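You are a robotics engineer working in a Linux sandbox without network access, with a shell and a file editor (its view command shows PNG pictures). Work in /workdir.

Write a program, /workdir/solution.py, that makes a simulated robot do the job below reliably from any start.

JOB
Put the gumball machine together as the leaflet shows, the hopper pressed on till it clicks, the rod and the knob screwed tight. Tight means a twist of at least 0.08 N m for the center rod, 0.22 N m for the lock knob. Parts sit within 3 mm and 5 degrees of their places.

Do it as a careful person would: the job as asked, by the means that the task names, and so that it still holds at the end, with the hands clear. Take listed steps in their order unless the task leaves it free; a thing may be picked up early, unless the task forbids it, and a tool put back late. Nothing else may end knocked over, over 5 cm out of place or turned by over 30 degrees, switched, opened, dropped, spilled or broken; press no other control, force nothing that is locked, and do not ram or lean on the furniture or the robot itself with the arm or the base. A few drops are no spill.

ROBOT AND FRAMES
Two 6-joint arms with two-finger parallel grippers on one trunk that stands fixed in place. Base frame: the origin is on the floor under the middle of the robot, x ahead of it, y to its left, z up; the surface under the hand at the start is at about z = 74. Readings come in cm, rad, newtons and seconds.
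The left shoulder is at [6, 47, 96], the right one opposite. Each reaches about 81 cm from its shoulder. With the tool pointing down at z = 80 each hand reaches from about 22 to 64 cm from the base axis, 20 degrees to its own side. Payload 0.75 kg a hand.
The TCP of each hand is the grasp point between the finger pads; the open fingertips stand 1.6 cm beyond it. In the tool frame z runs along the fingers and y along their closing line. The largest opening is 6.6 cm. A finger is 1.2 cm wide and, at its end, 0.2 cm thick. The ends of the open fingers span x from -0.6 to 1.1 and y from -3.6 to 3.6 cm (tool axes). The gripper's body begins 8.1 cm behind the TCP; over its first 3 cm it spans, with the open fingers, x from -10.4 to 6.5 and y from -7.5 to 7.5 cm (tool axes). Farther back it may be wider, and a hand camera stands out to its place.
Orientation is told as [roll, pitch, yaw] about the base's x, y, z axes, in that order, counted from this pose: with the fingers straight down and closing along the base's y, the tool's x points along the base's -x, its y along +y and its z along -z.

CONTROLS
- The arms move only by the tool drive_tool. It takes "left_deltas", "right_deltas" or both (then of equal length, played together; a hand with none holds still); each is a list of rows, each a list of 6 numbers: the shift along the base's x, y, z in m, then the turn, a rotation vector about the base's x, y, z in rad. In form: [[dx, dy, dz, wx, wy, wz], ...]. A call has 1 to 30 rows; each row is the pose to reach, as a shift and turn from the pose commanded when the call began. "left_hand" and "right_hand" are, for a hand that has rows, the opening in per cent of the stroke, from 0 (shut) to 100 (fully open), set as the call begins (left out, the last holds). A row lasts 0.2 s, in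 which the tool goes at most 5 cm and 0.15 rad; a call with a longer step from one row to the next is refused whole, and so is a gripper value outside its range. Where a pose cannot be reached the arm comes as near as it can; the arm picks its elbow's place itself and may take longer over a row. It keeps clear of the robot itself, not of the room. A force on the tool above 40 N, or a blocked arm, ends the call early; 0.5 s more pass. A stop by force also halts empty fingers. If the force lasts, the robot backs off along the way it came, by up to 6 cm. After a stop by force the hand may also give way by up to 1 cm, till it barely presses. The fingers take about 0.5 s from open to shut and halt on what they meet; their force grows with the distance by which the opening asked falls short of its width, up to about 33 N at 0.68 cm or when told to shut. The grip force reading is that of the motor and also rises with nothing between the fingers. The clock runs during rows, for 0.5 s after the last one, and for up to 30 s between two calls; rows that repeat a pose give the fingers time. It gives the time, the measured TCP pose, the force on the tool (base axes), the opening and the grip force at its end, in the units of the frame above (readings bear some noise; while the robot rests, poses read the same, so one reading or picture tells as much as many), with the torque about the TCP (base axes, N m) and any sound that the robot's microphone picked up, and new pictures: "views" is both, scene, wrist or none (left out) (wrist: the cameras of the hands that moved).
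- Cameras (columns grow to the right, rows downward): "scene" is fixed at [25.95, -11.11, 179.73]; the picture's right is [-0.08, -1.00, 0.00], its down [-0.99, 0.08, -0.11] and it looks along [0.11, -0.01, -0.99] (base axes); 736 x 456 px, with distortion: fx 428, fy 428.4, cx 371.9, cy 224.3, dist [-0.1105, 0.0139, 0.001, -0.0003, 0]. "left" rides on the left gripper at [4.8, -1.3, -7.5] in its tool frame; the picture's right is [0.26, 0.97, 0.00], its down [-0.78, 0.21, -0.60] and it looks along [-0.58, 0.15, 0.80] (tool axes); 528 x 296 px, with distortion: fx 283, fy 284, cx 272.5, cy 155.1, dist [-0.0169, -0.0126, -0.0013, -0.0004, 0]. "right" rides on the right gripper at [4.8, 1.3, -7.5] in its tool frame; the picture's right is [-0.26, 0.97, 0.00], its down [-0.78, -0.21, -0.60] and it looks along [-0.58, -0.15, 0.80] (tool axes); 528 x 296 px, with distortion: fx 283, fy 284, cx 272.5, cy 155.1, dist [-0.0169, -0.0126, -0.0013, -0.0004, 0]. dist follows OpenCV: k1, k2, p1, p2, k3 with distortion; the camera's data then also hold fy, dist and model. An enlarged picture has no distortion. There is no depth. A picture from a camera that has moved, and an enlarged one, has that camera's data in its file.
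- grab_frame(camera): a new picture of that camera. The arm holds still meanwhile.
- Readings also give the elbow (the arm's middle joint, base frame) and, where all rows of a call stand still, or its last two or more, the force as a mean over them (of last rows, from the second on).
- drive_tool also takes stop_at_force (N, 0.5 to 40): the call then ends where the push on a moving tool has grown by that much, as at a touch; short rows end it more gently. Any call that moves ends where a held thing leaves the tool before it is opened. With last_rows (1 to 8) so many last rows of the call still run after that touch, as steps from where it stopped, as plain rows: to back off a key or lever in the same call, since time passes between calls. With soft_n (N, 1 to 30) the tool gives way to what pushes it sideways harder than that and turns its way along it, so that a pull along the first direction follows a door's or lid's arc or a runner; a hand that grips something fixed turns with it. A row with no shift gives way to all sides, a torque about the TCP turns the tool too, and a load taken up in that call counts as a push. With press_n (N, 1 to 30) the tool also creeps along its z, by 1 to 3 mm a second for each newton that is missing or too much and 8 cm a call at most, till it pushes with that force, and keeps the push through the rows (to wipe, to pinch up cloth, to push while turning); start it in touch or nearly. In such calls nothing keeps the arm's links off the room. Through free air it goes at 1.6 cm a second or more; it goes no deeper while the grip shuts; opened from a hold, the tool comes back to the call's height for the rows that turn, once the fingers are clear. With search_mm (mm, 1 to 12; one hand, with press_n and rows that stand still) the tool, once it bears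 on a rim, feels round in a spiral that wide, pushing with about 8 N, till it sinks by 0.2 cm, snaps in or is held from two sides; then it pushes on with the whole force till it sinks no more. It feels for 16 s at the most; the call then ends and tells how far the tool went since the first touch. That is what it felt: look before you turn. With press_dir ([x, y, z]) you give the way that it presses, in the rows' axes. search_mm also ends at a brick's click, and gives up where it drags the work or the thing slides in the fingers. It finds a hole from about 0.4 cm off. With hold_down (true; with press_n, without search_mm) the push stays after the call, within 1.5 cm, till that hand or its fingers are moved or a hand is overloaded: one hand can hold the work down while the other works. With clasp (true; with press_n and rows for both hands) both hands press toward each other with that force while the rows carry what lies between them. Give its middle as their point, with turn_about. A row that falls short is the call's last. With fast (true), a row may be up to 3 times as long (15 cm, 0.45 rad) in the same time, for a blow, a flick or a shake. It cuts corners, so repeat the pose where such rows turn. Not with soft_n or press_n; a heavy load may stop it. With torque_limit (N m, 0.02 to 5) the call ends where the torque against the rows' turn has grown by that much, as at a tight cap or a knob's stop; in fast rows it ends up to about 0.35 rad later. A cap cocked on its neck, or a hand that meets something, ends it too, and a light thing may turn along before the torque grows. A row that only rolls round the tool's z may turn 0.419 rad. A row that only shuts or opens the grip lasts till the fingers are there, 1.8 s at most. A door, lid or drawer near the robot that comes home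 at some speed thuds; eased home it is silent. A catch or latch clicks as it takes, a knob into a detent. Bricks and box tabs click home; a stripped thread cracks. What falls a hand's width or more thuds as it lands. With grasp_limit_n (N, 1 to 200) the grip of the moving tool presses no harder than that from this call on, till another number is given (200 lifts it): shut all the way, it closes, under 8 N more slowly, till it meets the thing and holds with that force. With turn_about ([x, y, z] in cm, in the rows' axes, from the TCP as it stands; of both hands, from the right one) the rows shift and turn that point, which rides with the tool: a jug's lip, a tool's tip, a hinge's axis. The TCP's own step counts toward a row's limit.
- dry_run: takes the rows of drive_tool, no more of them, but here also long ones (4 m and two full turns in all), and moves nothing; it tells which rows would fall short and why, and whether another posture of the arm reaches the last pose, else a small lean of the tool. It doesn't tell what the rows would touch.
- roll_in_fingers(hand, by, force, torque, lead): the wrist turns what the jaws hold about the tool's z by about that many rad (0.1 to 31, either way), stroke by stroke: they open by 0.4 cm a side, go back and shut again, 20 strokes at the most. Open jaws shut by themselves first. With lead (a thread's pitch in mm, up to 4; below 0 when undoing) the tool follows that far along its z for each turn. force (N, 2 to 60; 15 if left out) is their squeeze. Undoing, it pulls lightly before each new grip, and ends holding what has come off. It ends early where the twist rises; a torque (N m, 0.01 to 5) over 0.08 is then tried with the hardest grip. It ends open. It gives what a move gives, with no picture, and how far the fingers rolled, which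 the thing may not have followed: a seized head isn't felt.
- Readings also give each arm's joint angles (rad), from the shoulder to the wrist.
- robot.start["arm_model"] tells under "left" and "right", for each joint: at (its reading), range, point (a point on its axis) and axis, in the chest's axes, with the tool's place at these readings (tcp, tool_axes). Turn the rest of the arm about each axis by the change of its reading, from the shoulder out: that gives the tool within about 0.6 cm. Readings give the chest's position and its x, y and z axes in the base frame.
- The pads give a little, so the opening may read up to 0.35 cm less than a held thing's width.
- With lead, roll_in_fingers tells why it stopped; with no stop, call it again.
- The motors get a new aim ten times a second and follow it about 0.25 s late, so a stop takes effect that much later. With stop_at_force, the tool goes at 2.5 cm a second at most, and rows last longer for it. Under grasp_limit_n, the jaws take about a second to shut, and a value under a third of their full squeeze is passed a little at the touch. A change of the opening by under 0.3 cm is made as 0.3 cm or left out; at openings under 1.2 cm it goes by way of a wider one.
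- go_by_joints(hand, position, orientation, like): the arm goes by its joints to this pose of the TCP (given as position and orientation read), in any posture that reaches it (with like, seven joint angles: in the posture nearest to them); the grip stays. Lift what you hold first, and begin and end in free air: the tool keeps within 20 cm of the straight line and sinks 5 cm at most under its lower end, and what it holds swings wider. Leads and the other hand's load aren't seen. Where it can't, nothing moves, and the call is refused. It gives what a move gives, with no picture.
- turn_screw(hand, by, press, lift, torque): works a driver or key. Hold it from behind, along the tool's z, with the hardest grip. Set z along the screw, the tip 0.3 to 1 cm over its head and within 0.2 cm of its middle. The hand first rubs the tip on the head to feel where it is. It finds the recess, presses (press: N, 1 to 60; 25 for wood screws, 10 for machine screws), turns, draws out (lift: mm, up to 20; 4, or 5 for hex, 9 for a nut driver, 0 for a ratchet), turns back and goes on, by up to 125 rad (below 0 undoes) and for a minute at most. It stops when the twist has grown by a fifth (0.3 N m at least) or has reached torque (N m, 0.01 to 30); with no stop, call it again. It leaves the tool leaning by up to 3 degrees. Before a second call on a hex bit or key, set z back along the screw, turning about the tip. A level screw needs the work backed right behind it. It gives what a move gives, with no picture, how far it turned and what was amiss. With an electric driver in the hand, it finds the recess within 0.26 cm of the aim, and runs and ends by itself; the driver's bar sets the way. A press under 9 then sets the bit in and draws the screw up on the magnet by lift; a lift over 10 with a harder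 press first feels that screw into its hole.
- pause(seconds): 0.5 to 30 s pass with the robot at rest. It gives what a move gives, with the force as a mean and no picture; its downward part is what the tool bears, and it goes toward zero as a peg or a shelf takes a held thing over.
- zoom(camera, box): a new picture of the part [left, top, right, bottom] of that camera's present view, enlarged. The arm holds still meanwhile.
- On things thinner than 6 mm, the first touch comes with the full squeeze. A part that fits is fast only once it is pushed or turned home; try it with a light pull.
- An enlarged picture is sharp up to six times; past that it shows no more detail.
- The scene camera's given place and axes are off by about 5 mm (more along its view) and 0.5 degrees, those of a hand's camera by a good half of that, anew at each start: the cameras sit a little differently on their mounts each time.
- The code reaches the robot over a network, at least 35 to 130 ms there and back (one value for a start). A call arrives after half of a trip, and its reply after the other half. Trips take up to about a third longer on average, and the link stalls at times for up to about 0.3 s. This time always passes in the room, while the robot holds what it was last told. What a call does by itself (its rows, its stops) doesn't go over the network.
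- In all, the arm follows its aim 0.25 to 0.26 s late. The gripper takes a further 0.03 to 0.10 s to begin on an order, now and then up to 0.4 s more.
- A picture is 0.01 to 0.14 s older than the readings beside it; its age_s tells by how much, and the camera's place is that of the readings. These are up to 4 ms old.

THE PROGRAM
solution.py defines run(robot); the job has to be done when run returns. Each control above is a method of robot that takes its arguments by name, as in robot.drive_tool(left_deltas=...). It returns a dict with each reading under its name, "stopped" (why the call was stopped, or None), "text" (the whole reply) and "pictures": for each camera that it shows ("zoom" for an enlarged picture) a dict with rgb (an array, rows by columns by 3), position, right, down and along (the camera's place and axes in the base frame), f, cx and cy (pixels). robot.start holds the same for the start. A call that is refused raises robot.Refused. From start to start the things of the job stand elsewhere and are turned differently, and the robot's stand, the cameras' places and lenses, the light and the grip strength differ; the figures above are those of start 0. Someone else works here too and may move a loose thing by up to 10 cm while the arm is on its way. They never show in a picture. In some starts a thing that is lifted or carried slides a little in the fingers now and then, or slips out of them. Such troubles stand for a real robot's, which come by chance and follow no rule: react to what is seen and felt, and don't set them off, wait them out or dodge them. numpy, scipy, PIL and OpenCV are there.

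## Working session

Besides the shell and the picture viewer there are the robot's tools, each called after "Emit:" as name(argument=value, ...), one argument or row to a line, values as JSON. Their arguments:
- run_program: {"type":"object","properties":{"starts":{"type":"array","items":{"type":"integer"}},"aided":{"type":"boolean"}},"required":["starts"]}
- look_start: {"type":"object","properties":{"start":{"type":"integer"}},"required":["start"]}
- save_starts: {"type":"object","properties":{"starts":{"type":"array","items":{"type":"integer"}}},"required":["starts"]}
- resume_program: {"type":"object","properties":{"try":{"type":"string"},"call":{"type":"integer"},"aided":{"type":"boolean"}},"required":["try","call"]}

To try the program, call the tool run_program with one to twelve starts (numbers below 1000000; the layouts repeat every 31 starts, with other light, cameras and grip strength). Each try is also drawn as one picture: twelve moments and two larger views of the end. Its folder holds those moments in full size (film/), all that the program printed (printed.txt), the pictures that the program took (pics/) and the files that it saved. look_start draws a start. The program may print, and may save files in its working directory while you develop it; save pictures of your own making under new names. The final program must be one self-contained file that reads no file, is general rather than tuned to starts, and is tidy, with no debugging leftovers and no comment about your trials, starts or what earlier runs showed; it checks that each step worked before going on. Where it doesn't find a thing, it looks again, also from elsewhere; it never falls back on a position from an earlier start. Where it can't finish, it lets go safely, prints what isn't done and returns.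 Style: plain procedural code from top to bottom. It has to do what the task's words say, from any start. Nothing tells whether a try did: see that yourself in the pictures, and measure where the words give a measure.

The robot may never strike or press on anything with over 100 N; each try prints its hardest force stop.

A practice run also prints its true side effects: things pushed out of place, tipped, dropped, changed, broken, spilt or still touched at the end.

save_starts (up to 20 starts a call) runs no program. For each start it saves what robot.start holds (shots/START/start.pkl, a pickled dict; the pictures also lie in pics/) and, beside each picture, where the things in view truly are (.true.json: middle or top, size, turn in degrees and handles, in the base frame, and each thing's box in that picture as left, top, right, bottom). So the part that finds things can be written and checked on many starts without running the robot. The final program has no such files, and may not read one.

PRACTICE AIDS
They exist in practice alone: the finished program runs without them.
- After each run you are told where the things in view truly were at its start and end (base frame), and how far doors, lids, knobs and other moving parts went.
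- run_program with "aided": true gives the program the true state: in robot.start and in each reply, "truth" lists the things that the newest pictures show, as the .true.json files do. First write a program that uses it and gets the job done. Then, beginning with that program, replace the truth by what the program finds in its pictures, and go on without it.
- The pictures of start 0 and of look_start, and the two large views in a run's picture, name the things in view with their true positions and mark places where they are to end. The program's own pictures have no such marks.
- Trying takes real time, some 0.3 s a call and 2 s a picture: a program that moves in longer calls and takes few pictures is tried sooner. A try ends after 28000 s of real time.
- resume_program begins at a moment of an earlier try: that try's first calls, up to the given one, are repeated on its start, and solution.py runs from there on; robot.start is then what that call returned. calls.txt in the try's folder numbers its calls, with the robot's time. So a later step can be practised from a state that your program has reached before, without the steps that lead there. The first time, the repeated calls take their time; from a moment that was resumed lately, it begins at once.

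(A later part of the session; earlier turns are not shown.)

```bash
cd /workdir; cat src/c_pictures.py src/d_filter.py
```

```text
# ---------------------------------------------------------------- pictures

SHADES = np.array([[170, 170, 170], [130, 25, 30], [35, 35, 35], [170, 170, 170], [170, 130, 40], [170, 170, 170],
                   [35, 70, 130], [170, 170, 170], [25, 25, 25]], np.float32)


def camera_pose(picture):
    u, _, vt = np.linalg.svd(np.array([picture["right"], picture["down"], picture["along"]], float).T)
    return pose(picture["position"], u @ vt)


def make_view(picture, camera):
    """A picture without distortion, with its lens and with how much each pixel looks like each material."""
    rgb, f, cx, cy = picture["rgb"], picture["f"], picture["cx"], picture["cy"]
    if picture.get("dist") is not None:
        lens = np.array([[f, 0, cx], [0, picture.get("fy", f), cy], [0, 0, 1.0]])
        plain = np.array([[f, 0, cx], [0, f, cy], [0, 0, 1.0]])
        maps = cv2.initUndistortRectifyMap(lens, np.array(picture["dist"], float), None, plain, rgb.shape[1::-1], cv2.CV_32FC1)
        rgb = cv2.remap(rgb, *maps, cv2.INTER_CUBIC, borderMode=cv2.BORDER_REPLICATE)
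    image = cv2.GaussianBlur(rgb.astype(np.float32), (0, 0), 0.8)
    r, g, b = image.transpose(2, 0, 1)
    gold = ramp((g - b) / (g + b + 20), 0.16, 0.3)
    red = ramp((r - g) / (r + g + 20), 0.08, 0.22) * (1 - gold)
    blue = ramp((b - r) / (b + r + 20), 0.08, 0.25)
    grey, bright = 1 - np.maximum(np.maximum(red, gold), blue), image.max(2)
    black, anything = grey * ramp(bright, 135, 85), np.ones_like(r)
    looks = np.array([anything, red, black, anything, gold, grey * ramp(bright, 35, 70), blue, anything, black])
    return {"rgb": rgb, "image": image, "looks": looks, "camera": camera, "pose": camera_pose(picture), "f": f,
            "centre": np.array([cx, cy], float), "size": np.array(rgb.shape[1::-1])}


def pixels(view, points):
    local = apply(inverse(view["pose"]), points)
    return local[..., :2] / np.maximum(local[..., 2:], 0.3) * view["f"] + view["centre"]


def on_level(view, uv, z):
    """Where the rays through these pixels meet the level z."""
    flat = (np.asarray(uv, float) - view["centre"]) / view["f"]
    ray = np.concatenate([flat, np.ones(flat.shape[:-1] + (1,))], -1) @ view["pose"][:3, :3].T
    return view["pose"][:3, 3] + ray * (z - view["pose"][2, 3]) / ray[..., 2:]


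def render(view, things):
    """Which face shows at each pixel (0: none), and each face's plane, normal, material and thing."""
    width, height = view["size"]
    nearness, index = np.zeros((height, width), np.float32), np.zeros((height, width), np.int32)
    planes, normals, colours, owners = [np.zeros((1, 3))], [np.zeros((1, 3))], [[PLAIN]], [[-1]]
    count, (cx, cy), f = 1, view["centre"], view["f"]
    xs, ys = np.arange(width, dtype=np.float32), np.arange(height, dtype=np.float32)[:, None]
    to_pixels = np.array([[1 / f, 0, -cx / f], [0, 1 / f, -cy / f], [0, 0, 1]])
    for number, (shape, place) in enumerate(things):
        local = inverse(view["pose"]) @ place
        points, normal = apply(local, shape["points"]), shape["normals"] @ local[:3, :3].T
        offset = (normal * points[shape["first"]]).sum(1)
        plane = normal / np.minimum(offset, -1e-6)[:, None] @ to_pixels
        uv = np.clip(points[:, :2] / np.maximum(points[:, 2:], 0.3) * f + view["centre"], -3e4, 3e4)
        fine = np.round(uv * 16).astype(np.int32)
        for k in np.flatnonzero((offset < -1e-3) & (shape["colours"] != GLASS)):
            face = shape["faces"][k]
            x0, y0, w, h = cv2.boundingRect(fine[face] >> 4)
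            x1, y1, x0, y0 = min(x0 + w + 1, width), min(y0 + h + 1, height), max(x0, 0), max(y0, 0)
            if x1 <= x0 or y1 <= y0:
                continue
            mask = np.zeros((y1 - y0, x1 - x0), np.uint8)
            cv2.fillPoly(mask, [fine[face] - np.int32([x0 * 16, y0 * 16])], 1, shift=4)
            a, b, c = plane[k].tolist()
            near = np.minimum(a * xs[x0:x1] + (b * ys[y0:y1] + c), 1 / max(points[face, 2].min(), 0.3))
            mask = mask.view(bool) & (near > nearness[y0:y1, x0:x1])
            nearness[y0:y1, x0:x1][mask] = near[mask]
            index[y0:y1, x0:x1][mask] = count + k
        count += len(plane)
        planes.append(plane)
        normals.append(normal)
        colours.append(shape["colours"])
        owners.append([number] * len(plane))
    return {"index": index, "nearness": nearness, "planes": np.vstack(planes), "normals": np.vstack(normals),
            "colours": np.concatenate(colours), "owners": np.concatenate(owners)}


def edge_normals(view, points, ways):
    way = pixels(view, points + 0.01 * ways) - pixels(view, points)
    return way[:, ::-1] * [1, -1] / (np.linalg.norm(way, axis=1, keepdims=True) + 1e-9)


def edge_samples(view, shape, place, others, margin=5):
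    """Points on the edges of a thing that the camera should see, with their directions and the materials beside them."""
    drawn = render(view, [(shape, place)] + others)
    points = apply(place, shape["points"])
    facing = ((shape["normals"] @ place[:3, :3].T) * (view["pose"][:3, 3] - points[shape["first"]])).sum(1) > 0
    a, b, f1, f2 = shape["edges"].T
    glass = shape["colours"][0] == GLASS
    edges = np.flatnonzero((facing[f1] != facing[f2]) | (shape["sharp"] & (facing[f1] | glass)))
    corners = pixels(view, points)
    sizes = np.minimum(np.linalg.norm(corners[a[edges]] - corners[b[edges]], axis=1), 2000)
    sizes /= np.clip(sizes.sum() / 500, 2, 5)
    ends = np.cumsum(sizes)
    marks = np.arange(0.5, ends[-1])
    which = np.searchsorted(ends, marks)
    share, edges = 1 - (ends[which] - marks) / sizes[which], edges[which]
    ways = points[b[edges]] - points[a[edges]]
    points = points[a[edges]] + ways * share[:, None]
    ways /= np.linalg.norm(ways, axis=1, keepdims=True)
    uv, depth = pixels(view, points), apply(inverse(view["pose"]), points)[:, 2]
    keep = ((uv > 5) & (uv < view["size"] - 6)).all(1) & (depth > 2)
    uv, normals = np.clip(uv, 5, view["size"] - 6), edge_normals(view, points, ways)
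    at = lambda picture, spots: picture[tuple(np.round(spots).astype(int).T[::-1])]
    sides = [at(drawn["index"], uv + side * normals) for side in (-2, 2)]
    gaps = [1 / np.maximum((drawn["planes"][s, :2] * uv).sum(1) + drawn["planes"][s, 2], 1e-4) - depth for s in sides]
    colours = np.column_stack([drawn["colours"][s] for s in sides])
    cover = np.where(drawn["owners"][drawn["index"]] > 0, drawn["nearness"], 0).astype(np.float32)
    keep &= np.minimum(*gaps) > -0.25
    keep &= at(cv2.erode(drawn["nearness"], np.ones((3, 3), np.uint8)), uv) * (depth - 0.25) < 1
    keep &= at(cv2.dilate(cover, np.ones((2 * margin + 1,) * 2, np.uint8)), uv) * (depth - 0.6) < 1
    keep &= (((drawn["normals"][sides[0]] * drawn["normals"][sides[1]]).sum(1) < 0.85) | (np.abs(gaps[0] - gaps[1]) > 0.2)
             | (colours[:, 0] != colours[:, 1]) | glass)
    keep &= ~np.isin(colours, (BLACK, FINGER)).all(1) | (colours == BLACK).all(1)
    return {"points": points[keep], "ways": ways[keep], "colours": colours[keep], "edges": edges[keep], "share": share[keep]}


def edge_merit(view, colours, before, after, step):
    """How well each colour step (0 to 1) suits an edge with these materials at the pixels before and after it."""
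    spot = lambda uv: np.clip(uv + 0.5, 0, view["size"] - 1).astype(int).T[::-1]
    (v0, u0), (v1, u1) = spot(before), spot(after)
    looks = view["looks"][colours[:, 0], v0, u0] * view["looks"][colours[:, 1], v1, u1]
    if step is None:
        step = view["image"][v1, u1] - view["image"][v0, u0]
    else:
        step = step.swapaxes(0, 1)
    size = np.sqrt((step * step).sum(-1))
    wrong = (step * (SHADES[colours[:, 1]] - SHADES[colours[:, 0]])).sum(-1) < 0
    half = np.where(colours[:, 0] == colours[:, 1], 10, np.where(SHADES[colours[:, 0], 1] == SHADES[colours[:, 1], 1], 12, 30))
    return (size / (size + half) * (0.1 + 0.9 * looks) * (1 - 0.8 * wrong)).T


def match_edges(view, edges, width):
    """For each edge point: its normal, how far along that the picture's edge lies, and the merit of the match."""
    uv, normals = pixels(view, edges["points"]), edge_normals(view, edges["points"], edges["ways"])
    reach = int(2.5 * width) + 2
    line = uv[:, None] + np.arange(-reach - 1, reach + 2)[None, :, None] * normals[:, None]
    shade = 0
    for side in (-1.5, 0, 1.5):
        spots = (line + side * (normals[:, ::-1] * [1, -1])[:, None]).astype(np.float32)
        shade = shade + cv2.remap(view["image"], spots[..., 0], spots[..., 1], cv2.INTER_LINEAR, borderMode=cv2.BORDER_REPLICATE) / 3
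    step, line = shade[:, 2:] - shade[:, :-2], line[:, 1:-1]
    size, offsets = np.linalg.norm(step, axis=2), np.arange(-reach, reach + 1)
    merit = edge_merit(view, edges["colours"], line - 2.5 * normals[:, None], line + 2.5 * normals[:, None], step * 1.6)
    merit = merit[:, 1:-1] * (size[:, 1:-1] > size[:, :-2]) * (size[:, 1:-1] >= size[:, 2:])
    merit *= np.exp(-0.5 * (offsets[1:-1] / width) ** 2)
    rows, best = np.arange(len(uv)), merit.argmax(1)
    a, b, c = (size[rows, best + k] for k in range(3))
    return normals, offsets[best + 1] + np.clip((a - c) / (2 * (a - 2 * b + c) - 1e-6), -0.5, 0.5), merit[rows, best]


def pixel_rates(view, points, normals, pivot):
    """How far each point's image moves along its normal for a small shift and turn about the pivot."""
    local = apply(inverse(view["pose"]), points)
    rate = np.column_stack([normals, -(normals * local[:, :2]).sum(1) / local[:, 2]]) * view["f"] / local[:, 2:]
    rate = rate @ view["pose"][:3, :3].T
    return np.hstack([rate, np.cross(points - pivot, rate)])


def shifted(edges, motion):
    return dict(edges, points=apply(motion, edges["points"]), ways=edges["ways"] @ motion[:3, :3].T)


def search_pose(view, edges, pivot, doubt):
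    """A few distinct steps, drawn from the doubt about a thing's pose, that bring its edges near those in the picture."""
    few = slice(None, None, 1 + len(edges["points"]) // 130)
    points, colours = edges["points"][few], edges["colours"][few]
    uv, normals = pixels(view, points), edge_normals(view, points, edges["ways"][few])
    root = np.linalg.cholesky(doubt)
    rates = np.stack([pixel_rates(view, points, np.tile(axis, (len(uv), 1)), pivot) for axis in np.eye(2)], 1) @ root
    _, spread, axes = np.linalg.svd(rates.reshape(-1, 6) / np.sqrt(len(uv)), full_matrices=False)
    rates, root = rates @ axes.T, root @ axes.T
    if spread[0] < 1.5:
        return [np.zeros(6)]
    gap = 2.0
    while np.prod(1 + 3 * spread / gap) > 1500:
        gap *= 1.2
    random = np.random.default_rng(0)
    draws = random.normal(size=(int(np.prod(1 + 3 * spread / gap) * 2) + 100, 6)) * 1.3 * np.minimum(spread / gap, 1)
    for narrowing in range(4):
        spots = uv[:, None] + (rates @ draws.T).transpose(0, 2, 1)
        merit = edge_merit(view, colours, spots - gap * normals[:, None], spots + gap * normals[:, None], None)
        order = np.argsort((draws ** 2).sum(1) / 250 - merit.mean(0))[:300]
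        best = []
        while len(order) and len(best) < (8, 6, 4, 3)[narrowing]:
            best.append(draws[order[0]])
            order = order[np.linalg.norm((draws[order] - best[-1]) * spread, axis=1) > 1.5 * gap]
        draws = np.vstack([best] + [draw + random.normal(size=(60, 6)) * np.minimum(0.45 * gap / spread, 0.7) for draw in best])
        gap = max(2.0, 0.6 * gap)
    return [root @ draw for draw in best]


def refine_pose(view, edges, pivot, doubt, step, widths):
    """Fits edge points to the picture. Gives the step, what the picture tells about it, and the merit of the fit."""
    for width in widths:
        now = shifted(edges, twist(step, pivot))
        normals, offsets, merit = match_edges(view, now, width)
        rates = pixel_rates(view, now["points"], normals, pivot + step[:3])
        blur = 0.02 * view["f"] / length(pivot - view["pose"][:3, 3])
        weights = merit / (0.15 * width ** 2 + blur ** 2) * min(0.3, 40 / len(merit))
        told = rates.T @ (rates * weights[:, None])
        pull = rates.T @ (weights * offsets) + told @ step
        step = np.linalg.solve(told + np.linalg.inv(doubt), pull)
    return {"step": step, "told": told, "pull": pull, "merit": merit.mean(), "count": len(merit),
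            "surprise": step @ np.linalg.solve(doubt, step)}


def fit_pose(view, shape, place, doubt, others):
    """Where a thing lies in a picture, as a step about its middle from the expected place; None if it is out of sight."""
    pivot = apply(place, shape["middle"])
    edges = edge_samples(view, shape, place, others)
    if len(edges["points"]) < 15:
        return None
    fits = [refine_pose(view, edges, pivot, doubt, step, (3, 3, 2, 2, 1.5)) for step in search_pose(view, edges, pivot, doubt)]
    step = max(fits, key=lambda fit: fit["merit"] - fit["surprise"] / 250)["step"]
    edges = edge_samples(view, shape, twist(step, pivot) @ place, others)
    if len(edges["points"]) < 15:
        return None
    return refine_pose(view, shifted(edges, inverse(twist(step, pivot))), pivot, doubt, step, (2, 2, 1.5, 1.5, 1.5))


# ---------------------------------------------------------------- the filter: frames that hang on one another

FRAMES = ["table", "scene", "left", "right", "left eye", "right eye", "left joints", "right joints"] + list(MESHES)
SLOT = {name: slice(6 * k, 6 * k + 6) for k, name in enumerate(FRAMES)}
SAG = np.array([0.07, 0.07, 0.07, 0.0035, 0.0035, 0.0035])


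def new_world(robot):
    start = robot.start
    world = {"robot": robot, "reply": start, "parent": dict.fromkeys(MESHES, "table"), "local": {},
             "doubt": np.eye(6 * len(FRAMES)) * 1e-8, "offsets": {}, "read": {}, "mount": {}, "aim": {}, "bias": {}, "way": {}, "lens": {}, "held": {}, "seats": {}, "shift": np.zeros(3), "stuck": set(), "heard": "", "idle twists": []}
    set_frame(world, "table", None, pose([0, 0, TABLE_Z]), [0, 0, 0.15, 0, 0, 0])
    set_frame(world, "scene", None, camera_pose(start["pictures"]["scene"]), [0.5, 0.5, 1.0, 0.009, 0.009, 0.009])
    for hand in HANDS:
        world["read"][hand] = read_pose(start, hand)
        world["aim"][hand] = joints_for(hand, pose(start[hand + "_position"], DOWN))
        world["mount"][hand] = inverse(world["read"][hand]) @ camera_pose(start["pictures"][hand])
        world["offsets"][hand], world["bias"][hand], world["way"][hand] = np.zeros((3, 6))
        loosen(world, hand + " joints", [0.008, 0.012, 0.012, 0.035, 0.035, 0.05])
        set_frame(world, hand, None, pose(), SAG)
        set_frame(world, hand + " eye", hand, world["mount"][hand], [0.35, 0.35, 0.35, 0.005, 0.005, 0.005])
    for camera, picture in start["pictures"].items():
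        world["lens"][camera] = dict(picture, size=np.array(picture["rgb"].shape[1::-1]))
    return world


def set_frame(world, name, parent, local, spread):
    world["parent"][name], world["local"][name] = parent, local
    world["doubt"][SLOT[name]] = 0
    world["doubt"][:, SLOT[name]] = 0
    loosen(world, name, spread)


def loosen(world, name, spread):
    world["doubt"][SLOT[name], SLOT[name]] += np.diag(np.square(spread) + 1e-8)


def arm_state(world, hand):
    """The tool's pose with the joints' zero errors put right, and how it changes with them."""
    joints = joints_for(hand, world["read"][hand])
    true, rates = forward(hand, joints + world["offsets"][hand])
    return true @ inverse(forward(hand, joints)[0]) @ world["read"][hand], rates


def placed(world, name):
    parent, local = world["parent"][name], world["local"][name]
    if name in HANDS:
        return arm_state(world, name)[0] @ local
    return local if parent is None else placed(world, parent) @ local


def rates_of(world, name, pivot):
    """How a frame shifts at the pivot, and turns, with each number of the filter's state."""
    rates = np.zeros((6, 6 * len(FRAMES)))
    while name is not None:
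        place = placed(world, name)
        carry = np.eye(6)
        carry[:3, 3:] = np.cross(np.eye(3), pivot - place[:3, 3]).T
        rates[:, SLOT[name]] = carry @ np.kron(np.eye(2), place[:3, :3])
        if name in HANDS:
            rates[:, SLOT[name + " joints"]] = carry @ arm_state(world, name)[1]
        name = world["parent"][name]
    return rates


def learn(world, rates, told, pull):
    """Takes in a measurement of rates @ state, given by its information matrix and vector."""
    gain = world["doubt"] @ rates.T @ np.linalg.inv(np.eye(len(told)) + told @ rates @ world["doubt"] @ rates.T)
    step = gain @ pull
    doubt = world["doubt"] - gain @ told @ rates @ world["doubt"]
    world["doubt"] = (doubt + doubt.T) / 2
    for name in world["local"]:
        world["local"][name] = world["local"][name] @ twist(step[SLOT[name]])
    for hand in HANDS:
        world["offsets"][hand] = world["offsets"][hand] + step[SLOT[hand + " joints"]]


def hang(world, name, parent):
    """Hangs a frame on another one, leaving its place and what is known about that as they are."""
    place = placed(world, name)
    change = np.eye(6 * len(FRAMES))
    change[SLOT[name]] = np.kron(np.eye(2), place[:3, :3].T) @ (rates_of(world, name, place[:3, 3])
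                                                               - rates_of(world, parent, place[:3, 3]))
    world["doubt"] = change @ world["doubt"] @ change.T
    world["parent"][name], world["local"][name] = parent, inverse(placed(world, parent)) @ place


def note_reading(world, hand, reading):
    """Takes in a new reading of a hand's pose; the farther it has moved, the less is known of its sag."""
    step = difference(reading, world["read"][hand])
    world["read"][hand] = reading
    kept = np.exp(-(length(step[:3]) + 20 * length(step[3:])) / 25)
    world["local"][hand] = twist(kept * difference(world["local"][hand], pose()))
    world["doubt"][SLOT[hand]] *= kept
    world["doubt"][:, SLOT[hand]] *= kept
    loosen(world, hand, SAG * np.sqrt(1 - kept ** 2))


def call(world, control, **arguments):
    reply = getattr(world["robot"], control)(**arguments)
    world["heard"] += str(reply.get("heard") or "")
    if "right_position" in reply:
        world["reply"] = reply
        for hand in HANDS:
            note_reading(world, hand, read_pose(reply, hand))
    return reply


# ---------------------------------------------------------------- looking

LEAST_MERIT = {"globe": 0.2, "rod": 0.3, "cup": 0.2, "knob": 0.17}
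SIZE_ERROR = 0.05


def eye_of(camera):
    return camera if camera == "scene" else camera + " eye"


def opening(world, hand):
    return world["reply"][hand + "_gripper_width"]


def snap(world, camera, points=None):
    """A new picture, enlarged on these points if any are given."""
    if points is None:
        view = make_view(call(world, "grab_frame", camera=camera)["pictures"][camera], camera)
    else:
        view = make_view(call(world, "zoom", camera=camera, box=box_round(world, camera, points))["pictures"]["zoom"], camera)
    if camera in HANDS:
        note_reading(world, camera, view["pose"] @ inverse(world["mount"][camera]))
    view["pose"] = placed(world, eye_of(camera))
    return view


def box_round(world, camera, points):
    lens = world["lens"][camera]
    local = apply(inverse(placed(world, eye_of(camera))), points)
    flat = local[:, :2] / np.maximum(local[:, 2:], 1)
    uv = np.clip(flat * (1 + lens["dist"][0] * np.minimum((flat ** 2).sum(1, keepdims=True), 1)) * lens["f"]
                 + [lens["cx"], lens["cy"]], 0, lens["size"])
    size = np.maximum(uv.max(0) - uv.min(0) + 16, 5.5 * lens["f"] / max(local[:, 2].mean(), 1))
    half = lens["size"] / 2 * np.clip((size / lens["size"]).max(), 1 / 6, 0.98)
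    middle = np.clip((uv.min(0) + uv.max(0)) / 2, half, lens["size"] - half)
    return [int(value) for value in np.r_[middle - half, middle + half]]


def outline(world, name, extra=0.0):
    """Points all round a part, pushed outward by the extra distance."""
    shape = MESHES[name]
    spokes = shape["points"][::1 + len(shape["points"]) // 100] - shape["middle"]
    return apply(placed(world, name), shape["middle"] + spokes * (1 + extra / np.linalg.norm(spokes, axis=1, keepdims=True)))


def in_the_way(world, view, name, shape, place):
    """The other things that show near a thing in a picture."""
    things = [(MESHES[other], placed(world, other)) for other in MESHES if other != name and other in world["local"]]
    eye = view["pose"][:3, 3]

    def cone(thing):
        way = apply(thing[1], thing[0]["middle"]) - eye
        return way / length(way), np.arcsin(min(thing[0]["radius"] / length(way), 1))

    way, width = cone((shape, place))
    things = [thing for thing in things if np.arccos(np.clip(cone(thing)[0] @ way, -1, 1)) < cone(thing)[1] + width]
    return things + [(finger_mesh(opening(world, hand), True), placed(world, hand)) for hand in HANDS if hand != name]


def measure(world, view, name):
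    """Fits a part, or a hand's fingers, to a picture, without changing what is known.

    The models' sizes are a little off, so how large a part looks says only so much about its distance.
    """
    view["pose"], place = placed(world, eye_of(view["camera"])), placed(world, name)
    shape = finger_mesh(opening(world, name), False) if name in HANDS else MESHES[name]
    pivot = apply(place, shape["middle"])
    rates = rates_of(world, name, pivot) - rates_of(world, eye_of(view["camera"]), pivot)
    depth = np.r_[pivot - view["pose"][:3, 3], 0, 0, 0] * SIZE_ERROR / shape["radius"] * (name not in HANDS)
    doubt = rates @ world["doubt"] @ rates.T + np.outer(depth, depth) + 1e-8 * np.eye(6)
    fit = fit_pose(view, shape, place, doubt, [] if name in HANDS else in_the_way(world, view, name, shape, place))
    if fit:
        kept = np.eye(6) - np.outer(fit["told"] @ depth, depth) / (1 + depth @ fit["told"] @ depth)
        fit.update(rates=rates, told=kept @ fit["told"], pull=kept @ fit["pull"])
    return fit


def observe(world, view, name):
    """Learns from a picture where a thing is. Tells whether it was seen."""
    fit = measure(world, view, name)
    seen = bool(fit and fit["merit"] > LEAST_MERIT.get(name, 0.24) and fit["surprise"] < 40)
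    if seen:
        learn(world, fit["rates"], fit["told"], fit["pull"])
    return seen
```

```bash
cd /workdir; cat src/d_finding.py src/e_moving.py
```

```text
# ---------------------------------------------------------------- finding the parts on the table

CELL = 0.25
GRID = np.mgrid[16:80:CELL, -62:42:CELL, TABLE_Z:TABLE_Z + 1][..., 0].transpose(1, 2, 0)
# For each part as seen from above: its material, the height and the two radii at which that shows, and after
# how many degrees of turn it looks the same.
SIGNS = {"base": (RED, 4, 0, 7.2, 360), "lid": (RED, 1, 0, 4.8, 0), "hopper": (RED, 1.1, 0, 6.0, 90), "ring": (BLACK, 1, 3.3, 4.4, 0),
         "plate": (BLUE, 0.5, 1.2, 3.2, 120), "knob": (GOLD, 1.2, 0, 1.3, 0), "globe": (GLASS, 5, 3.8, 5.8, 0),
         "cup": (BLACK, 2.5, 0, 2.7, 180), "stand": (BLACK, 1.8, 1.2, 2.8, 90), "wheel": (WHITE, 0.9, 0, 3.4, 60),
         "mechanism": (STEEL, 2.5, 0, 2.3, 360)}
SURE_MERIT = {"globe": 0.32, "knob": 0.32, "stand": 0.2}
ROD_IN_STAND = pose([0, 0, 0.4])
LOOKOUTS = [("right", 28, -25, 0.2), ("left", 28, 15, -0.2), ("right", 45, -42, 1.2), ("left", 45, 30, -1.2)]


def from_above(view, layer, height):
    uv = pixels(view, GRID + UP * height).astype(np.float32)
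    return cv2.remap(layer, uv[..., 0], uv[..., 1], cv2.INTER_LINEAR)


def bare_table(view):
    """How much each pixel looks like the table's top."""
    shade = np.log(view["image"] + 8)
    middle = from_above(view, shade, 0)[(np.abs(GRID[..., 0] - 45) < 17) & (np.abs(GRID[..., 1] + 10) < 27)]
    table = np.median(middle[middle[:, 0] > 0], axis=0)
    for allowed in (1.6, 1.0):
        off = shade - table
        bright = off.mean(2)
        bare = (ramp(np.linalg.norm(off - bright[..., None], axis=2) / allowed, 0.07, 0.035)
                * ramp(bright / allowed, -0.35, -0.2) * ramp(bright / allowed, 0.18, 0.1)).astype(np.float32)
        weight = cv2.GaussianBlur(bare, (0, 0), 25)[..., None]
        table = (cv2.GaussianBlur(shade * bare[..., None], (0, 0), 25) + 0.05 * table) / (weight + 0.05)
    return bare


def ring_mean(layer, inner, outer):
    reach = int(outer / CELL) + 1
    radii = np.hypot(*np.mgrid[-reach:reach + 1, -reach:reach + 1]) * CELL
    kernel = ((radii >= inner) & (radii <= outer)).astype(np.float32)
    return cv2.filter2D(layer, -1, kernel / kernel.sum(), borderType=cv2.BORDER_CONSTANT)


def likely_spots(view, bare, name, taken):
    """Places where the table shows a patch of a part's size and colour, with their scores, the likeliest first."""
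    material, height, inner, outer, _ = SIGNS[name]
    looks = view["looks"][material] if material in (RED, BLUE, GOLD) else 1 - view["looks"][[RED, BLUE]].max(0)
    if material in (BLACK, WHITE, GLASS):
        dark = ramp(view["image"].mean(2) / np.average(view["image"].mean(2), weights=bare + 1e-6), 0.75, 0.55)
        looks = looks * (dark if material == BLACK else 1 - 0.7 * dark)
    patch, around = from_above(view, (looks * (1 - bare)).astype(np.float32), height), from_above(view, bare, height)
    score = (ring_mean(patch, inner, outer) - ring_mean(patch, outer + 0.6, outer + 1.8)) * (0.3 + ring_mean(around, outer + 1, outer + 3))
    for thing in taken:
        score[sideways_gap(thing, GRID) < 0.4 * outer] = 0
    spots = []
    while score.max() > 0.15 and len(spots) < 5:
        spots.append((score.max(), GRID.reshape(-1, 3)[score.argmax()]))
        score[np.linalg.norm(GRID - spots[-1][1], axis=2) < outer + 2] = 0
    return spots


def try_spot(view, name, spot, riders):
    """The merit and the pose of the best fit of a part near a spot, in whatever turn. The riders stand in or on it."""
    period, fits = SIGNS[name][4], [(0.0, pose(spot))]
    doubt = np.diag(np.square([0.7, 0.7, 0.2, 0.005, 0.005, 0.15 if period else 0.001]))
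    for yaw in np.radians(range(0, max(period, 1), 30)):
        place = pose(spot, yaw=yaw)
        fit = fit_pose(view, MESHES[name], place, doubt, [(shape, place @ local) for shape, local in riders])
        if fit:
            fits.append((fit["merit"], twist(fit["step"], apply(place, MESHES[name]["middle"])) @ place))
    print("   tried", name, spot, np.round([fit[0] for fit in fits[1:]], 2))  # DBG
    return max(fits, key=lambda fit: fit[0])


def riders_of(world, name):
    if name == "stand":
        return [(MESHES["rod"], ROD_IN_STAND)]
    return [(MESHES[other], inverse(placed(world, name)) @ placed(world, other)) for other in machine(world)[1:] if name == "base"]


def search(world, camera, names):
    """Searches all that a camera sees for these parts. Gives the names of those that it didn't find."""
    view, missing = overview(world, camera), list(names)
    bare = bare_table(view)
    for name in names:
        best, size = (0.0,), SIGNS[name][3] + 2
        for score, spot in likely_spots(view, bare, name, obstacles(world, missing + (machine(world) if name == "base" else []))):
            if 0.75 * score > best[0]:
                close = snap(world, camera, spot + np.mgrid[-size:size:2j, -size:size:2j, 0:BODIES[name][3]:2j].reshape(3, -1).T)
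                merit, place = try_spot(close, name, spot, riders_of(world, name))
                if merit > SURE_MERIT.get(name, 0.36) and score * merit > best[0]:
                    best = (score * merit, place, close)
        if best[0]:
            set_frame(world, name, "table", pose(best[1][:3, 3] * [1, 1, 0], yaw=yaw_of(best[1])), [0.1, 0.1, 0, 0, 0, 0.03])
            fit = measure(world, best[2], name)
            if fit:
                loosen(world, name, [10, 10, 0, 0, 0, 0.1])
                learn(world, fit["rates"], fit["told"], fit["pull"])
                missing.remove(name)
    return missing


def overview(world, camera):
    return snap(world, camera, None if camera in HANDS else np.mgrid[21:75:2j, -56:36:2j, TABLE_Z:TABLE_Z + 1].reshape(3, -1).T)


def find(world, names):
    """Looks for parts from above and then, as long as any is missing, with the hands' cameras from several sides."""
    for hand in HANDS:
        park(world, hand)
    missing = search(world, "scene", names)
    for hand, x, y, yaw in LOOKOUTS:
        if missing:
            glide(world, hand, [pose([x, y, 108], turn([0, 0, yaw]) @ DOWN)], width=FULL_OPENING)
            missing = search(world, hand, missing)
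            park(world, hand)
    if missing and search(world, "scene", missing):
        raise Trouble("not found: " + ", ".join(missing))


def survey(world):
    """Finds all parts, and ties what the camera above sees to what the right hand sees."""
    find(world, list(SIGNS))
    stand = world["local"]["stand"]
    set_frame(world, "rod", "stand", ROD_IN_STAND @ pose(yaw=wrap(yaw_of(stand), np.pi / 2) - yaw_of(stand)), [0.1, 0.1, 0, 0.01, 0.01, 0.05])
    hang(world, "rod", "table")
    view = overview(world, "scene")
    bare = bare_table(view)
    mark_out(world, from_above(view, bare, 0) > 0.5)
    for hand in HANDS:
        calibrate(world, hand)
    travel(world, "right", view_pose(world, "right", "base", 0.4))
    look_at(world, "right", "base", 3.0)
    look_at(world, "right", "base")
    mark_out(world, from_above(dict(view, pose=placed(world, "scene")), bare, 0) > 0.5)


def mark_out(world, bare):
    """Takes for the place to work in what lies between the parts, and the bare table within the box round them."""
    points = np.vstack([footprint(name, placed(world, name)) for name in BODIES])
    sides = ConvexHull(points[:, :2]).equations
    between = (GRID[..., :2] @ sides[:, :2].T + sides[:, 2]).max(-1) < 0
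    boxed = ((GRID > points.min(0)) & (GRID < points.max(0)))[..., :2].all(-1)
    world["area"] = CELL * cv2.distanceTransform((between | boxed & bare).astype(np.uint8), cv2.DIST_L2, 5)
    world["back"] = max(points[:, 0].max() + 1.5, placed(world, "stand")[0, 3] + 10)


def review(world):
    """Checks from above that the loose parts still are where they were, and finds those that aren't."""
    for hand in HANDS:
        park(world, hand)
    view, lost = overview(world, "scene"), []
    there = lambda fit, name: fit is not None and fit["merit"] > SURE_MERIT.get(name, 0.36) and fit["surprise"] < 40
    for name in SIGNS:
        if name != "stand" and world["parent"][name] == "table":
            loosen(world, name, [0.05, 0.05, 0, 0, 0, 0.005])
            if not (there(measure(world, view, name), name)
                    or there(measure(world, snap(world, "scene", outline(world, name, 2)), name), name)):
                lost.append(name)
    if lost:
        print("   lost", lost)  # DBG
        find(world, lost)


# ---------------------------------------------------------------- moving

SPAN = 59.7
FULL_OPENING = 6.6
SLACK = np.array([0.0035, 0.014, 0.008, 0.0045, 0.0045, 0.0045])
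BACK_OFF = np.array([0.015, 0.05, 0.03, 0.03, 0.03, 0.03])
BODIES = {"base": (5.0, 5.0, 0.3, 9.0), "cup": (2.5, 2.4, 0, 3.8), "mechanism": (2.8, 1.9, 0, 4.5), "hopper": (5.2, 5.2, 0, 5.0),
          "wheel": (0, 0, 3.4, 2.5), "plate": (0, 0, 3.4, 1.6), "rod": (0, 0, 0.8, 11.0), "globe": (0, 0, 6.0, 9.6),
          "ring": (0, 0, 4.4, 1.2), "lid": (0, 0, 4.85, 3.1), "knob": (0, 0, 1.4, 2.1), "stand": (2.6, 2.6, 0, 2.5)}
PLINTH = (6.4, 6.4, 0, 1.1)
TOLLS = dict.fromkeys(BODIES, 5.0) | {"rod": 20.0, "globe": 8.0, "hopper": 7.0}
HAND_POINTS = np.vstack([np.mgrid[-3:3:3j, -7.5:7.5:7j, -12:-8.1:2j].reshape(3, -1).T,
                         np.mgrid[3:6.8:2j, -3.5:3.5:3j, -11:-7.3:2j].reshape(3, -1).T,
                         np.mgrid[-10.4:-5:3j, -4:4:4j, -11:-8.1:2j].reshape(3, -1).T,
                         np.mgrid[-14:-11:2j, -4:4:4j, -16:-11:2j].reshape(3, -1).T,
                         np.mgrid[-4:4:3j, -4:4:3j, -26:-14:4j].reshape(3, -1).T])


class Trouble(Exception):
    pass


def hand_points(width):
    fingers = [(x, side * (width / 2 + y), z) for side in (1, -1) for z, x0, x1, thick in
               ((1.5, -0.15, 0.85, 0.2), (0, -0.7, 1.2, 0.85), (-1.6, -1.3, 1.5, 1.55), (-3.3, -1.9, 1.8, 2.3), (-5.3, -2.7, 3.2, 2.9))
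               for x in (x0, x1) for y in (0, thick)]
    return np.vstack([HAND_POINTS, fingers])


def arm_points(hand, tool, points):
    """These points of the tool, and points on the underside of the forearm, when the tool has this pose."""
    joints, wrist = joints_for(hand, tool), SHOULDER[hand] + wrist_of(hand, tool)
    axes = turn([0, 0, joints[0]])
    elbow = SHOULDER[hand] + axes @ turn([0, joints[1], 0]) @ LINKS[1]
    line = np.linspace(wrist, elbow, 8) - 4.5 * UP
    return np.vstack([apply(tool, points), line + 3.5 * axes[:, 1], line, line - 3.5 * axes[:, 1]])


def obstacles(world, without=(), fixed=()):
    """The things that stand in the room, each as its pose, the rounded box about it and the cost of moving it away."""
    return [(placed(world, name), body, TOLLS[name] if name in loose(world) and name not in (*fixed, *world["stuck"]) else np.inf)
            for name, body in list(BODIES.items()) + [("base", PLINTH)]
            if name in world["local"] and name not in without and world["parent"][name] not in HANDS]


def loose(world):
    return [name for name in SEATS if world["parent"][name] == "table"]


def machine(world):
    return ["base"] + [name for name in SEATS if world["parent"][name] in MESHES]


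def sideways_gap(thing, points):
    place, (x, y, radius, _) = thing[:2]
    local = np.abs((points[..., :2] - place[:2, 3]) @ turn([0, 0, yaw_of(place)])[:2, :2]) - [x, y]
    return np.linalg.norm(np.maximum(local, 0), axis=-1) + np.minimum(local.max(-1), 0) - radius


def gap_to(thing, points):
    return np.maximum(sideways_gap(thing, points), points[..., 2] - thing[0][2, 3] - thing[1][3]).min(-1)


def clearance(world, things, points):
    """The least distance from these points to the things and to what leans behind the parts."""
    return min([(world["back"] + 0.3 * (points[:, 2] - TABLE_Z) - points[:, 0]).min()] + [gap_to(thing, points) for thing in things])


def in_reach(hand, tool, span=SPAN):
    """Tells whether the joints allow this pose, and whether the hand stays clear of the robot's own stand in it."""
    joints, axis = joints_for(hand, tool), tool[:3, 3] - np.outer([0, 8, 14], tool[:3, 2])
    return (22 < length(wrist_of(hand, tool)) < span and joints[1] < 1.215 + 0.03 * (span - SPAN) and abs(joints[3]) < 1.2
            and 0.2 < joints[4] < 2.1 and abs(joints[5]) < 2.6 and ((axis[:, 0] > [21, 25.6, 22.5]) | (axis[:, 2] > [87, 93, 88])).all())


def heading(hand, point):
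    return float(np.arctan2(point[1] - SHOULDER[hand][1], point[0] - SHOULDER[hand][0]))


def raised(t, height):
    return pose(UP * height) @ t


def joints_to(world, hand, goal):
    """The joint readings at which the tool truly is at the goal; a goal that is too far is drawn in."""
    goal = goal @ inverse(world["local"][hand])
    wrist = wrist_of(hand, goal)
    too_far = max(1 - np.sqrt(max((SPAN + 0.3) ** 2 - wrist[2] ** 2, 1)) / length(wrist[:2]), 0)
    return joints_for(hand, pose(-too_far * wrist * [1, 1, 0]) @ goal) - world["offsets"][hand]


def percent(width):
    return float(np.clip(100 * width / FULL_OPENING, 0, 100))


def fine_path(hand, aims, scale):
    """These joint aims, without the first, and with more put in where a step would be too long for one row."""
    path = []
    for before, after in zip(aims, aims[1:]):
        step = difference(forward(hand, after)[0], forward(hand, before)[0])
        path += list(np.linspace(before, after, 2 + int(max(length(step[:3]) / 4.5, length(step[3:]) / 0.135) / scale))[1:])
    return path


def drive(world, hand, aims, width=None, **options):
    """Plays a list of joint aims as rows, passing over those that the arm can't quite reach."""
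    if width is not None:
        options[hand + "_hand"] = percent(width)
    for _ in range(14):
        aims, start = fine_path(hand, [world["aim"][hand]] + aims, 3 if options.get("fast") else 1), forward(hand, world["aim"][hand])[0]
        rows = [(difference(forward(hand, aim)[0], start) * [0.01, 0.01, 0.01, 1, 1, 1]).tolist() for aim in aims[:22]]
        reply = call(world, "drive_tool", **{hand + "_deltas": rows}, **options)
        short = re.search(r"out of reach.*?row (\d+)", reply["text"])
        done = int(short[1]) if short else len(rows)
        world["aim"][hand], aims = aims[done - 1], aims[done:]
        if short or reply["stopped"]:
            world["aim"][hand] = joints_for(hand, world["read"][hand]) + world["bias"][hand]
            fix_aim(world, hand)
        check_grip(world, hand, reply)
        if reply["stopped"] or not aims:
            return dict(reply, short=bool(short))
    raise Trouble(f"the {hand} hand can't reach where it should")


def check_grip(world, hand, reply):
    name = world["held"].get(hand)
    if name and ("left the tool" in str(reply["stopped"]) or opening(world, hand) < 0.5 * world["width"]):
        del world["held"][hand]
        over_seat = length((placed(world, name) - placed(world, "base"))[:2, 3]) < 6
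        hang(world, name, SEATS[name][0] if over_seat else "table")
        raise Trouble(f"the {name} slipped out of the fingers")


def fix_aim(world, hand):
    """Has the robot command exactly the pose that this program takes for the commanded one, if it can."""
    aim = forward(hand, world["aim"][hand])[0]
    with suppress(world["robot"].Refused):
        call(world, "go_by_joints", hand=hand, position=aim[:3, 3].tolist(),
             orientation=Rotation.from_matrix(aim[:3, :3] @ DOWN).as_euler("xyz").tolist())


def glide(world, hand, goals, pace=3.5, free=True, **options):
    """Goes along straight lines through the goals.

    Each joint is led by the slack that its friction makes. A stretched arm is given time to lift its load.
    """
    joints, here, aims = joints_for(hand, world["read"][hand]), placed(world, hand), []
    for goal in goals:
        step, first, last = difference(goal, here), joints_to(world, hand, here), joints_to(world, hand, goal)
        lifting = (first[1] - last[1]) / 0.025 * (hand in world["held"]) * ramp(first[1], 0.5, 0.9)
        count = 1 + int(max(length(step[:3]) / pace, np.abs(last - first).max() / 0.12, length(step[3:]) / 0.12, lifting))
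        shares = np.arange(1, count + 1) / count
        if goal is goals[-1]:
            shares = np.r_[shares[:-1], 1 - np.array([0.45, 0.15, 0, 0]) / count]
        for share in shares:
            rot = forward(hand, first + share * (last - first) + world["offsets"][hand])[0] @ world["local"][hand]
            after = joints_to(world, hand, pose(here[:3, 3] + share * step[:3], rot[:3, :3]))
            world["way"][hand] = np.where(np.abs(after - joints) > 0.002, np.sign(after - joints), world["way"][hand])
            joints = after
            aims.append(joints + world["bias"][hand] + SLACK * world["way"][hand])
        here = goal
    reply = drive(world, hand, aims, **options)
    if reply["stopped"]:
        raise Trouble(f"the {hand} hand was stopped on its way")
    if free and not reply["short"]:
        world["bias"][hand] = world["bias"][hand] + 0.8 * (joints - joints_for(hand, world["read"][hand]))


def settle(world, hand, goal, point, tolerance, tries=8, scale=1.0):
    """Brings a point of the tool close to where the goal has it, coming each time from above and from the same side."""
    for attempt in range(tries):
        joints = joints_to(world, hand, goal)
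        way = np.where(joints_to(world, hand, raised(goal, -1)) - joints > 1e-3, 1.0, -1.0)
        way[[0, 3, 5]] = -1
        rest = joints + world["bias"][hand] + SLACK * way
        world["way"][hand] = way
        if drive(world, hand, [rest - way * BACK_OFF * scale * share for share in (1, 1, 1, 0.6, 0.3, 0.1, 0, 0)])["short"]:
            break
        world["bias"][hand] = world["bias"][hand] + (0.9 if attempt == 0 else 0.5) * (joints - joints_for(hand, world["read"][hand]))
        miss = apply(placed(world, hand), point) - apply(goal, point)
        if length(miss[:2]) < tolerance and abs(miss[2]) < max(2 * tolerance, 0.12):
            break


def carried_points(world, hand):
    """Points of a hand and of what it holds, in the tool's frame."""
    points = hand_points(opening(world, hand))
    if hand in world["held"]:
        points = np.vstack([points, apply(inverse(placed(world, hand)), outline(world, world["held"][hand]))])
    return points


def travel(world, hand, goal, **options):
    """Goes up, over everything that stands on the way, and down to the goal."""
    here, points, things = placed(world, hand), carried_points(world, hand), obstacles(world)
    first, last = joints_to(world, hand, here), joints_to(world, hand, goal)
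    height = min(here[2, 3], goal[2, 3])
    for share in np.linspace(0, 1, 25):
        level = pose((here[:3, 3] + share * (goal[:3, 3] - here[:3, 3])) * [1, 1, 0], forward(hand, first + share * (last - first))[0][:3, :3])
        while height < 112:
            spots = arm_points(hand, raised(level, height), points)
            if min([spots[:, 2].min() - TABLE_Z] + [gap_to(thing, spots) for thing in things]) > 2.2:
                break
            height += 0.5
    goals = [raised(end, height - end[2, 3]) for end in (here, goal) if end[2, 3] < height - 0.3]
    if here[2, 3] >= height - 0.3 and goals and length(difference(goal, here)[:2]) < 0.5:
        goals = []
    glide(world, hand, goals + [goal], **options)


def park(world, hand):
    side = np.sign(SHOULDER[hand][1])
    goal = pose([30, 58 * side, 106], turn([0, 0, 0.4 * side]) @ DOWN)
    if length(difference(goal, placed(world, hand))[:3]) > 4:
        glide(world, hand, [raised(placed(world, hand), max(104 - placed(world, hand)[2, 3], 0)), goal], pace=4.2)
        fix_aim(world, hand)


def set_fingers(world, hand, width, rows=4, **options):
    return drive(world, hand, [world["aim"][hand]] * rows, width, **options)


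def calibrate(world, hand):
    """Finds how the hand's camera sits, from the fingers in its own pictures."""
    for width in (FULL_OPENING, 3.0):
        set_fingers(world, hand, width)
        tips = [(x, y * (width / 2 + 2), z) for x, z in ((-1.5, 2), (2, -1)) for y in (1, -1)]
        observe(world, snap(world, hand, apply(placed(world, hand), tips)), hand)
    set_fingers(world, hand, FULL_OPENING)


def view_pose(world, hand, name, yaw):
    """A free pose from which the hand's camera has a part in view, with the hand turned as near to this yaw as it can."""
    middle, things, points = apply(placed(world, name), MESHES[name]["middle"]), obstacles(world), hand_points(FULL_OPENING)
    nearest = 13 + 1.3 * MESHES[name]["radius"]
    towards = heading(hand, middle)
    yaws = towards + np.linspace(-2.4, 2.4, 17)
    choices = [(abs(wrap(way - yaw)) + 3 * lean + extra / 6, way, lean, nearest + extra)
               for way in np.r_[yaw, yaws] for lean in (0, 0.15, 0.3, 0.45) for extra in (0, 3, 6, 10, 15)]
    for _, way, lean, distance in sorted(choices):
        rot = turn([0, 0, way]) @ turn([0, -lean, 0]) @ DOWN
        tool = pose(middle - rot @ (world["mount"][hand][:3, 3] + distance * np.array([-0.47, -0.1 * world["mount"][hand][1, 3], 0.87])), rot)
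        if in_reach(hand, tool, SPAN - 1) and clearance(world, things, arm_points(hand, tool, points)) > 2.5:
            return tool
    raise Trouble(f"there is no place from which to look at the {name}")
```

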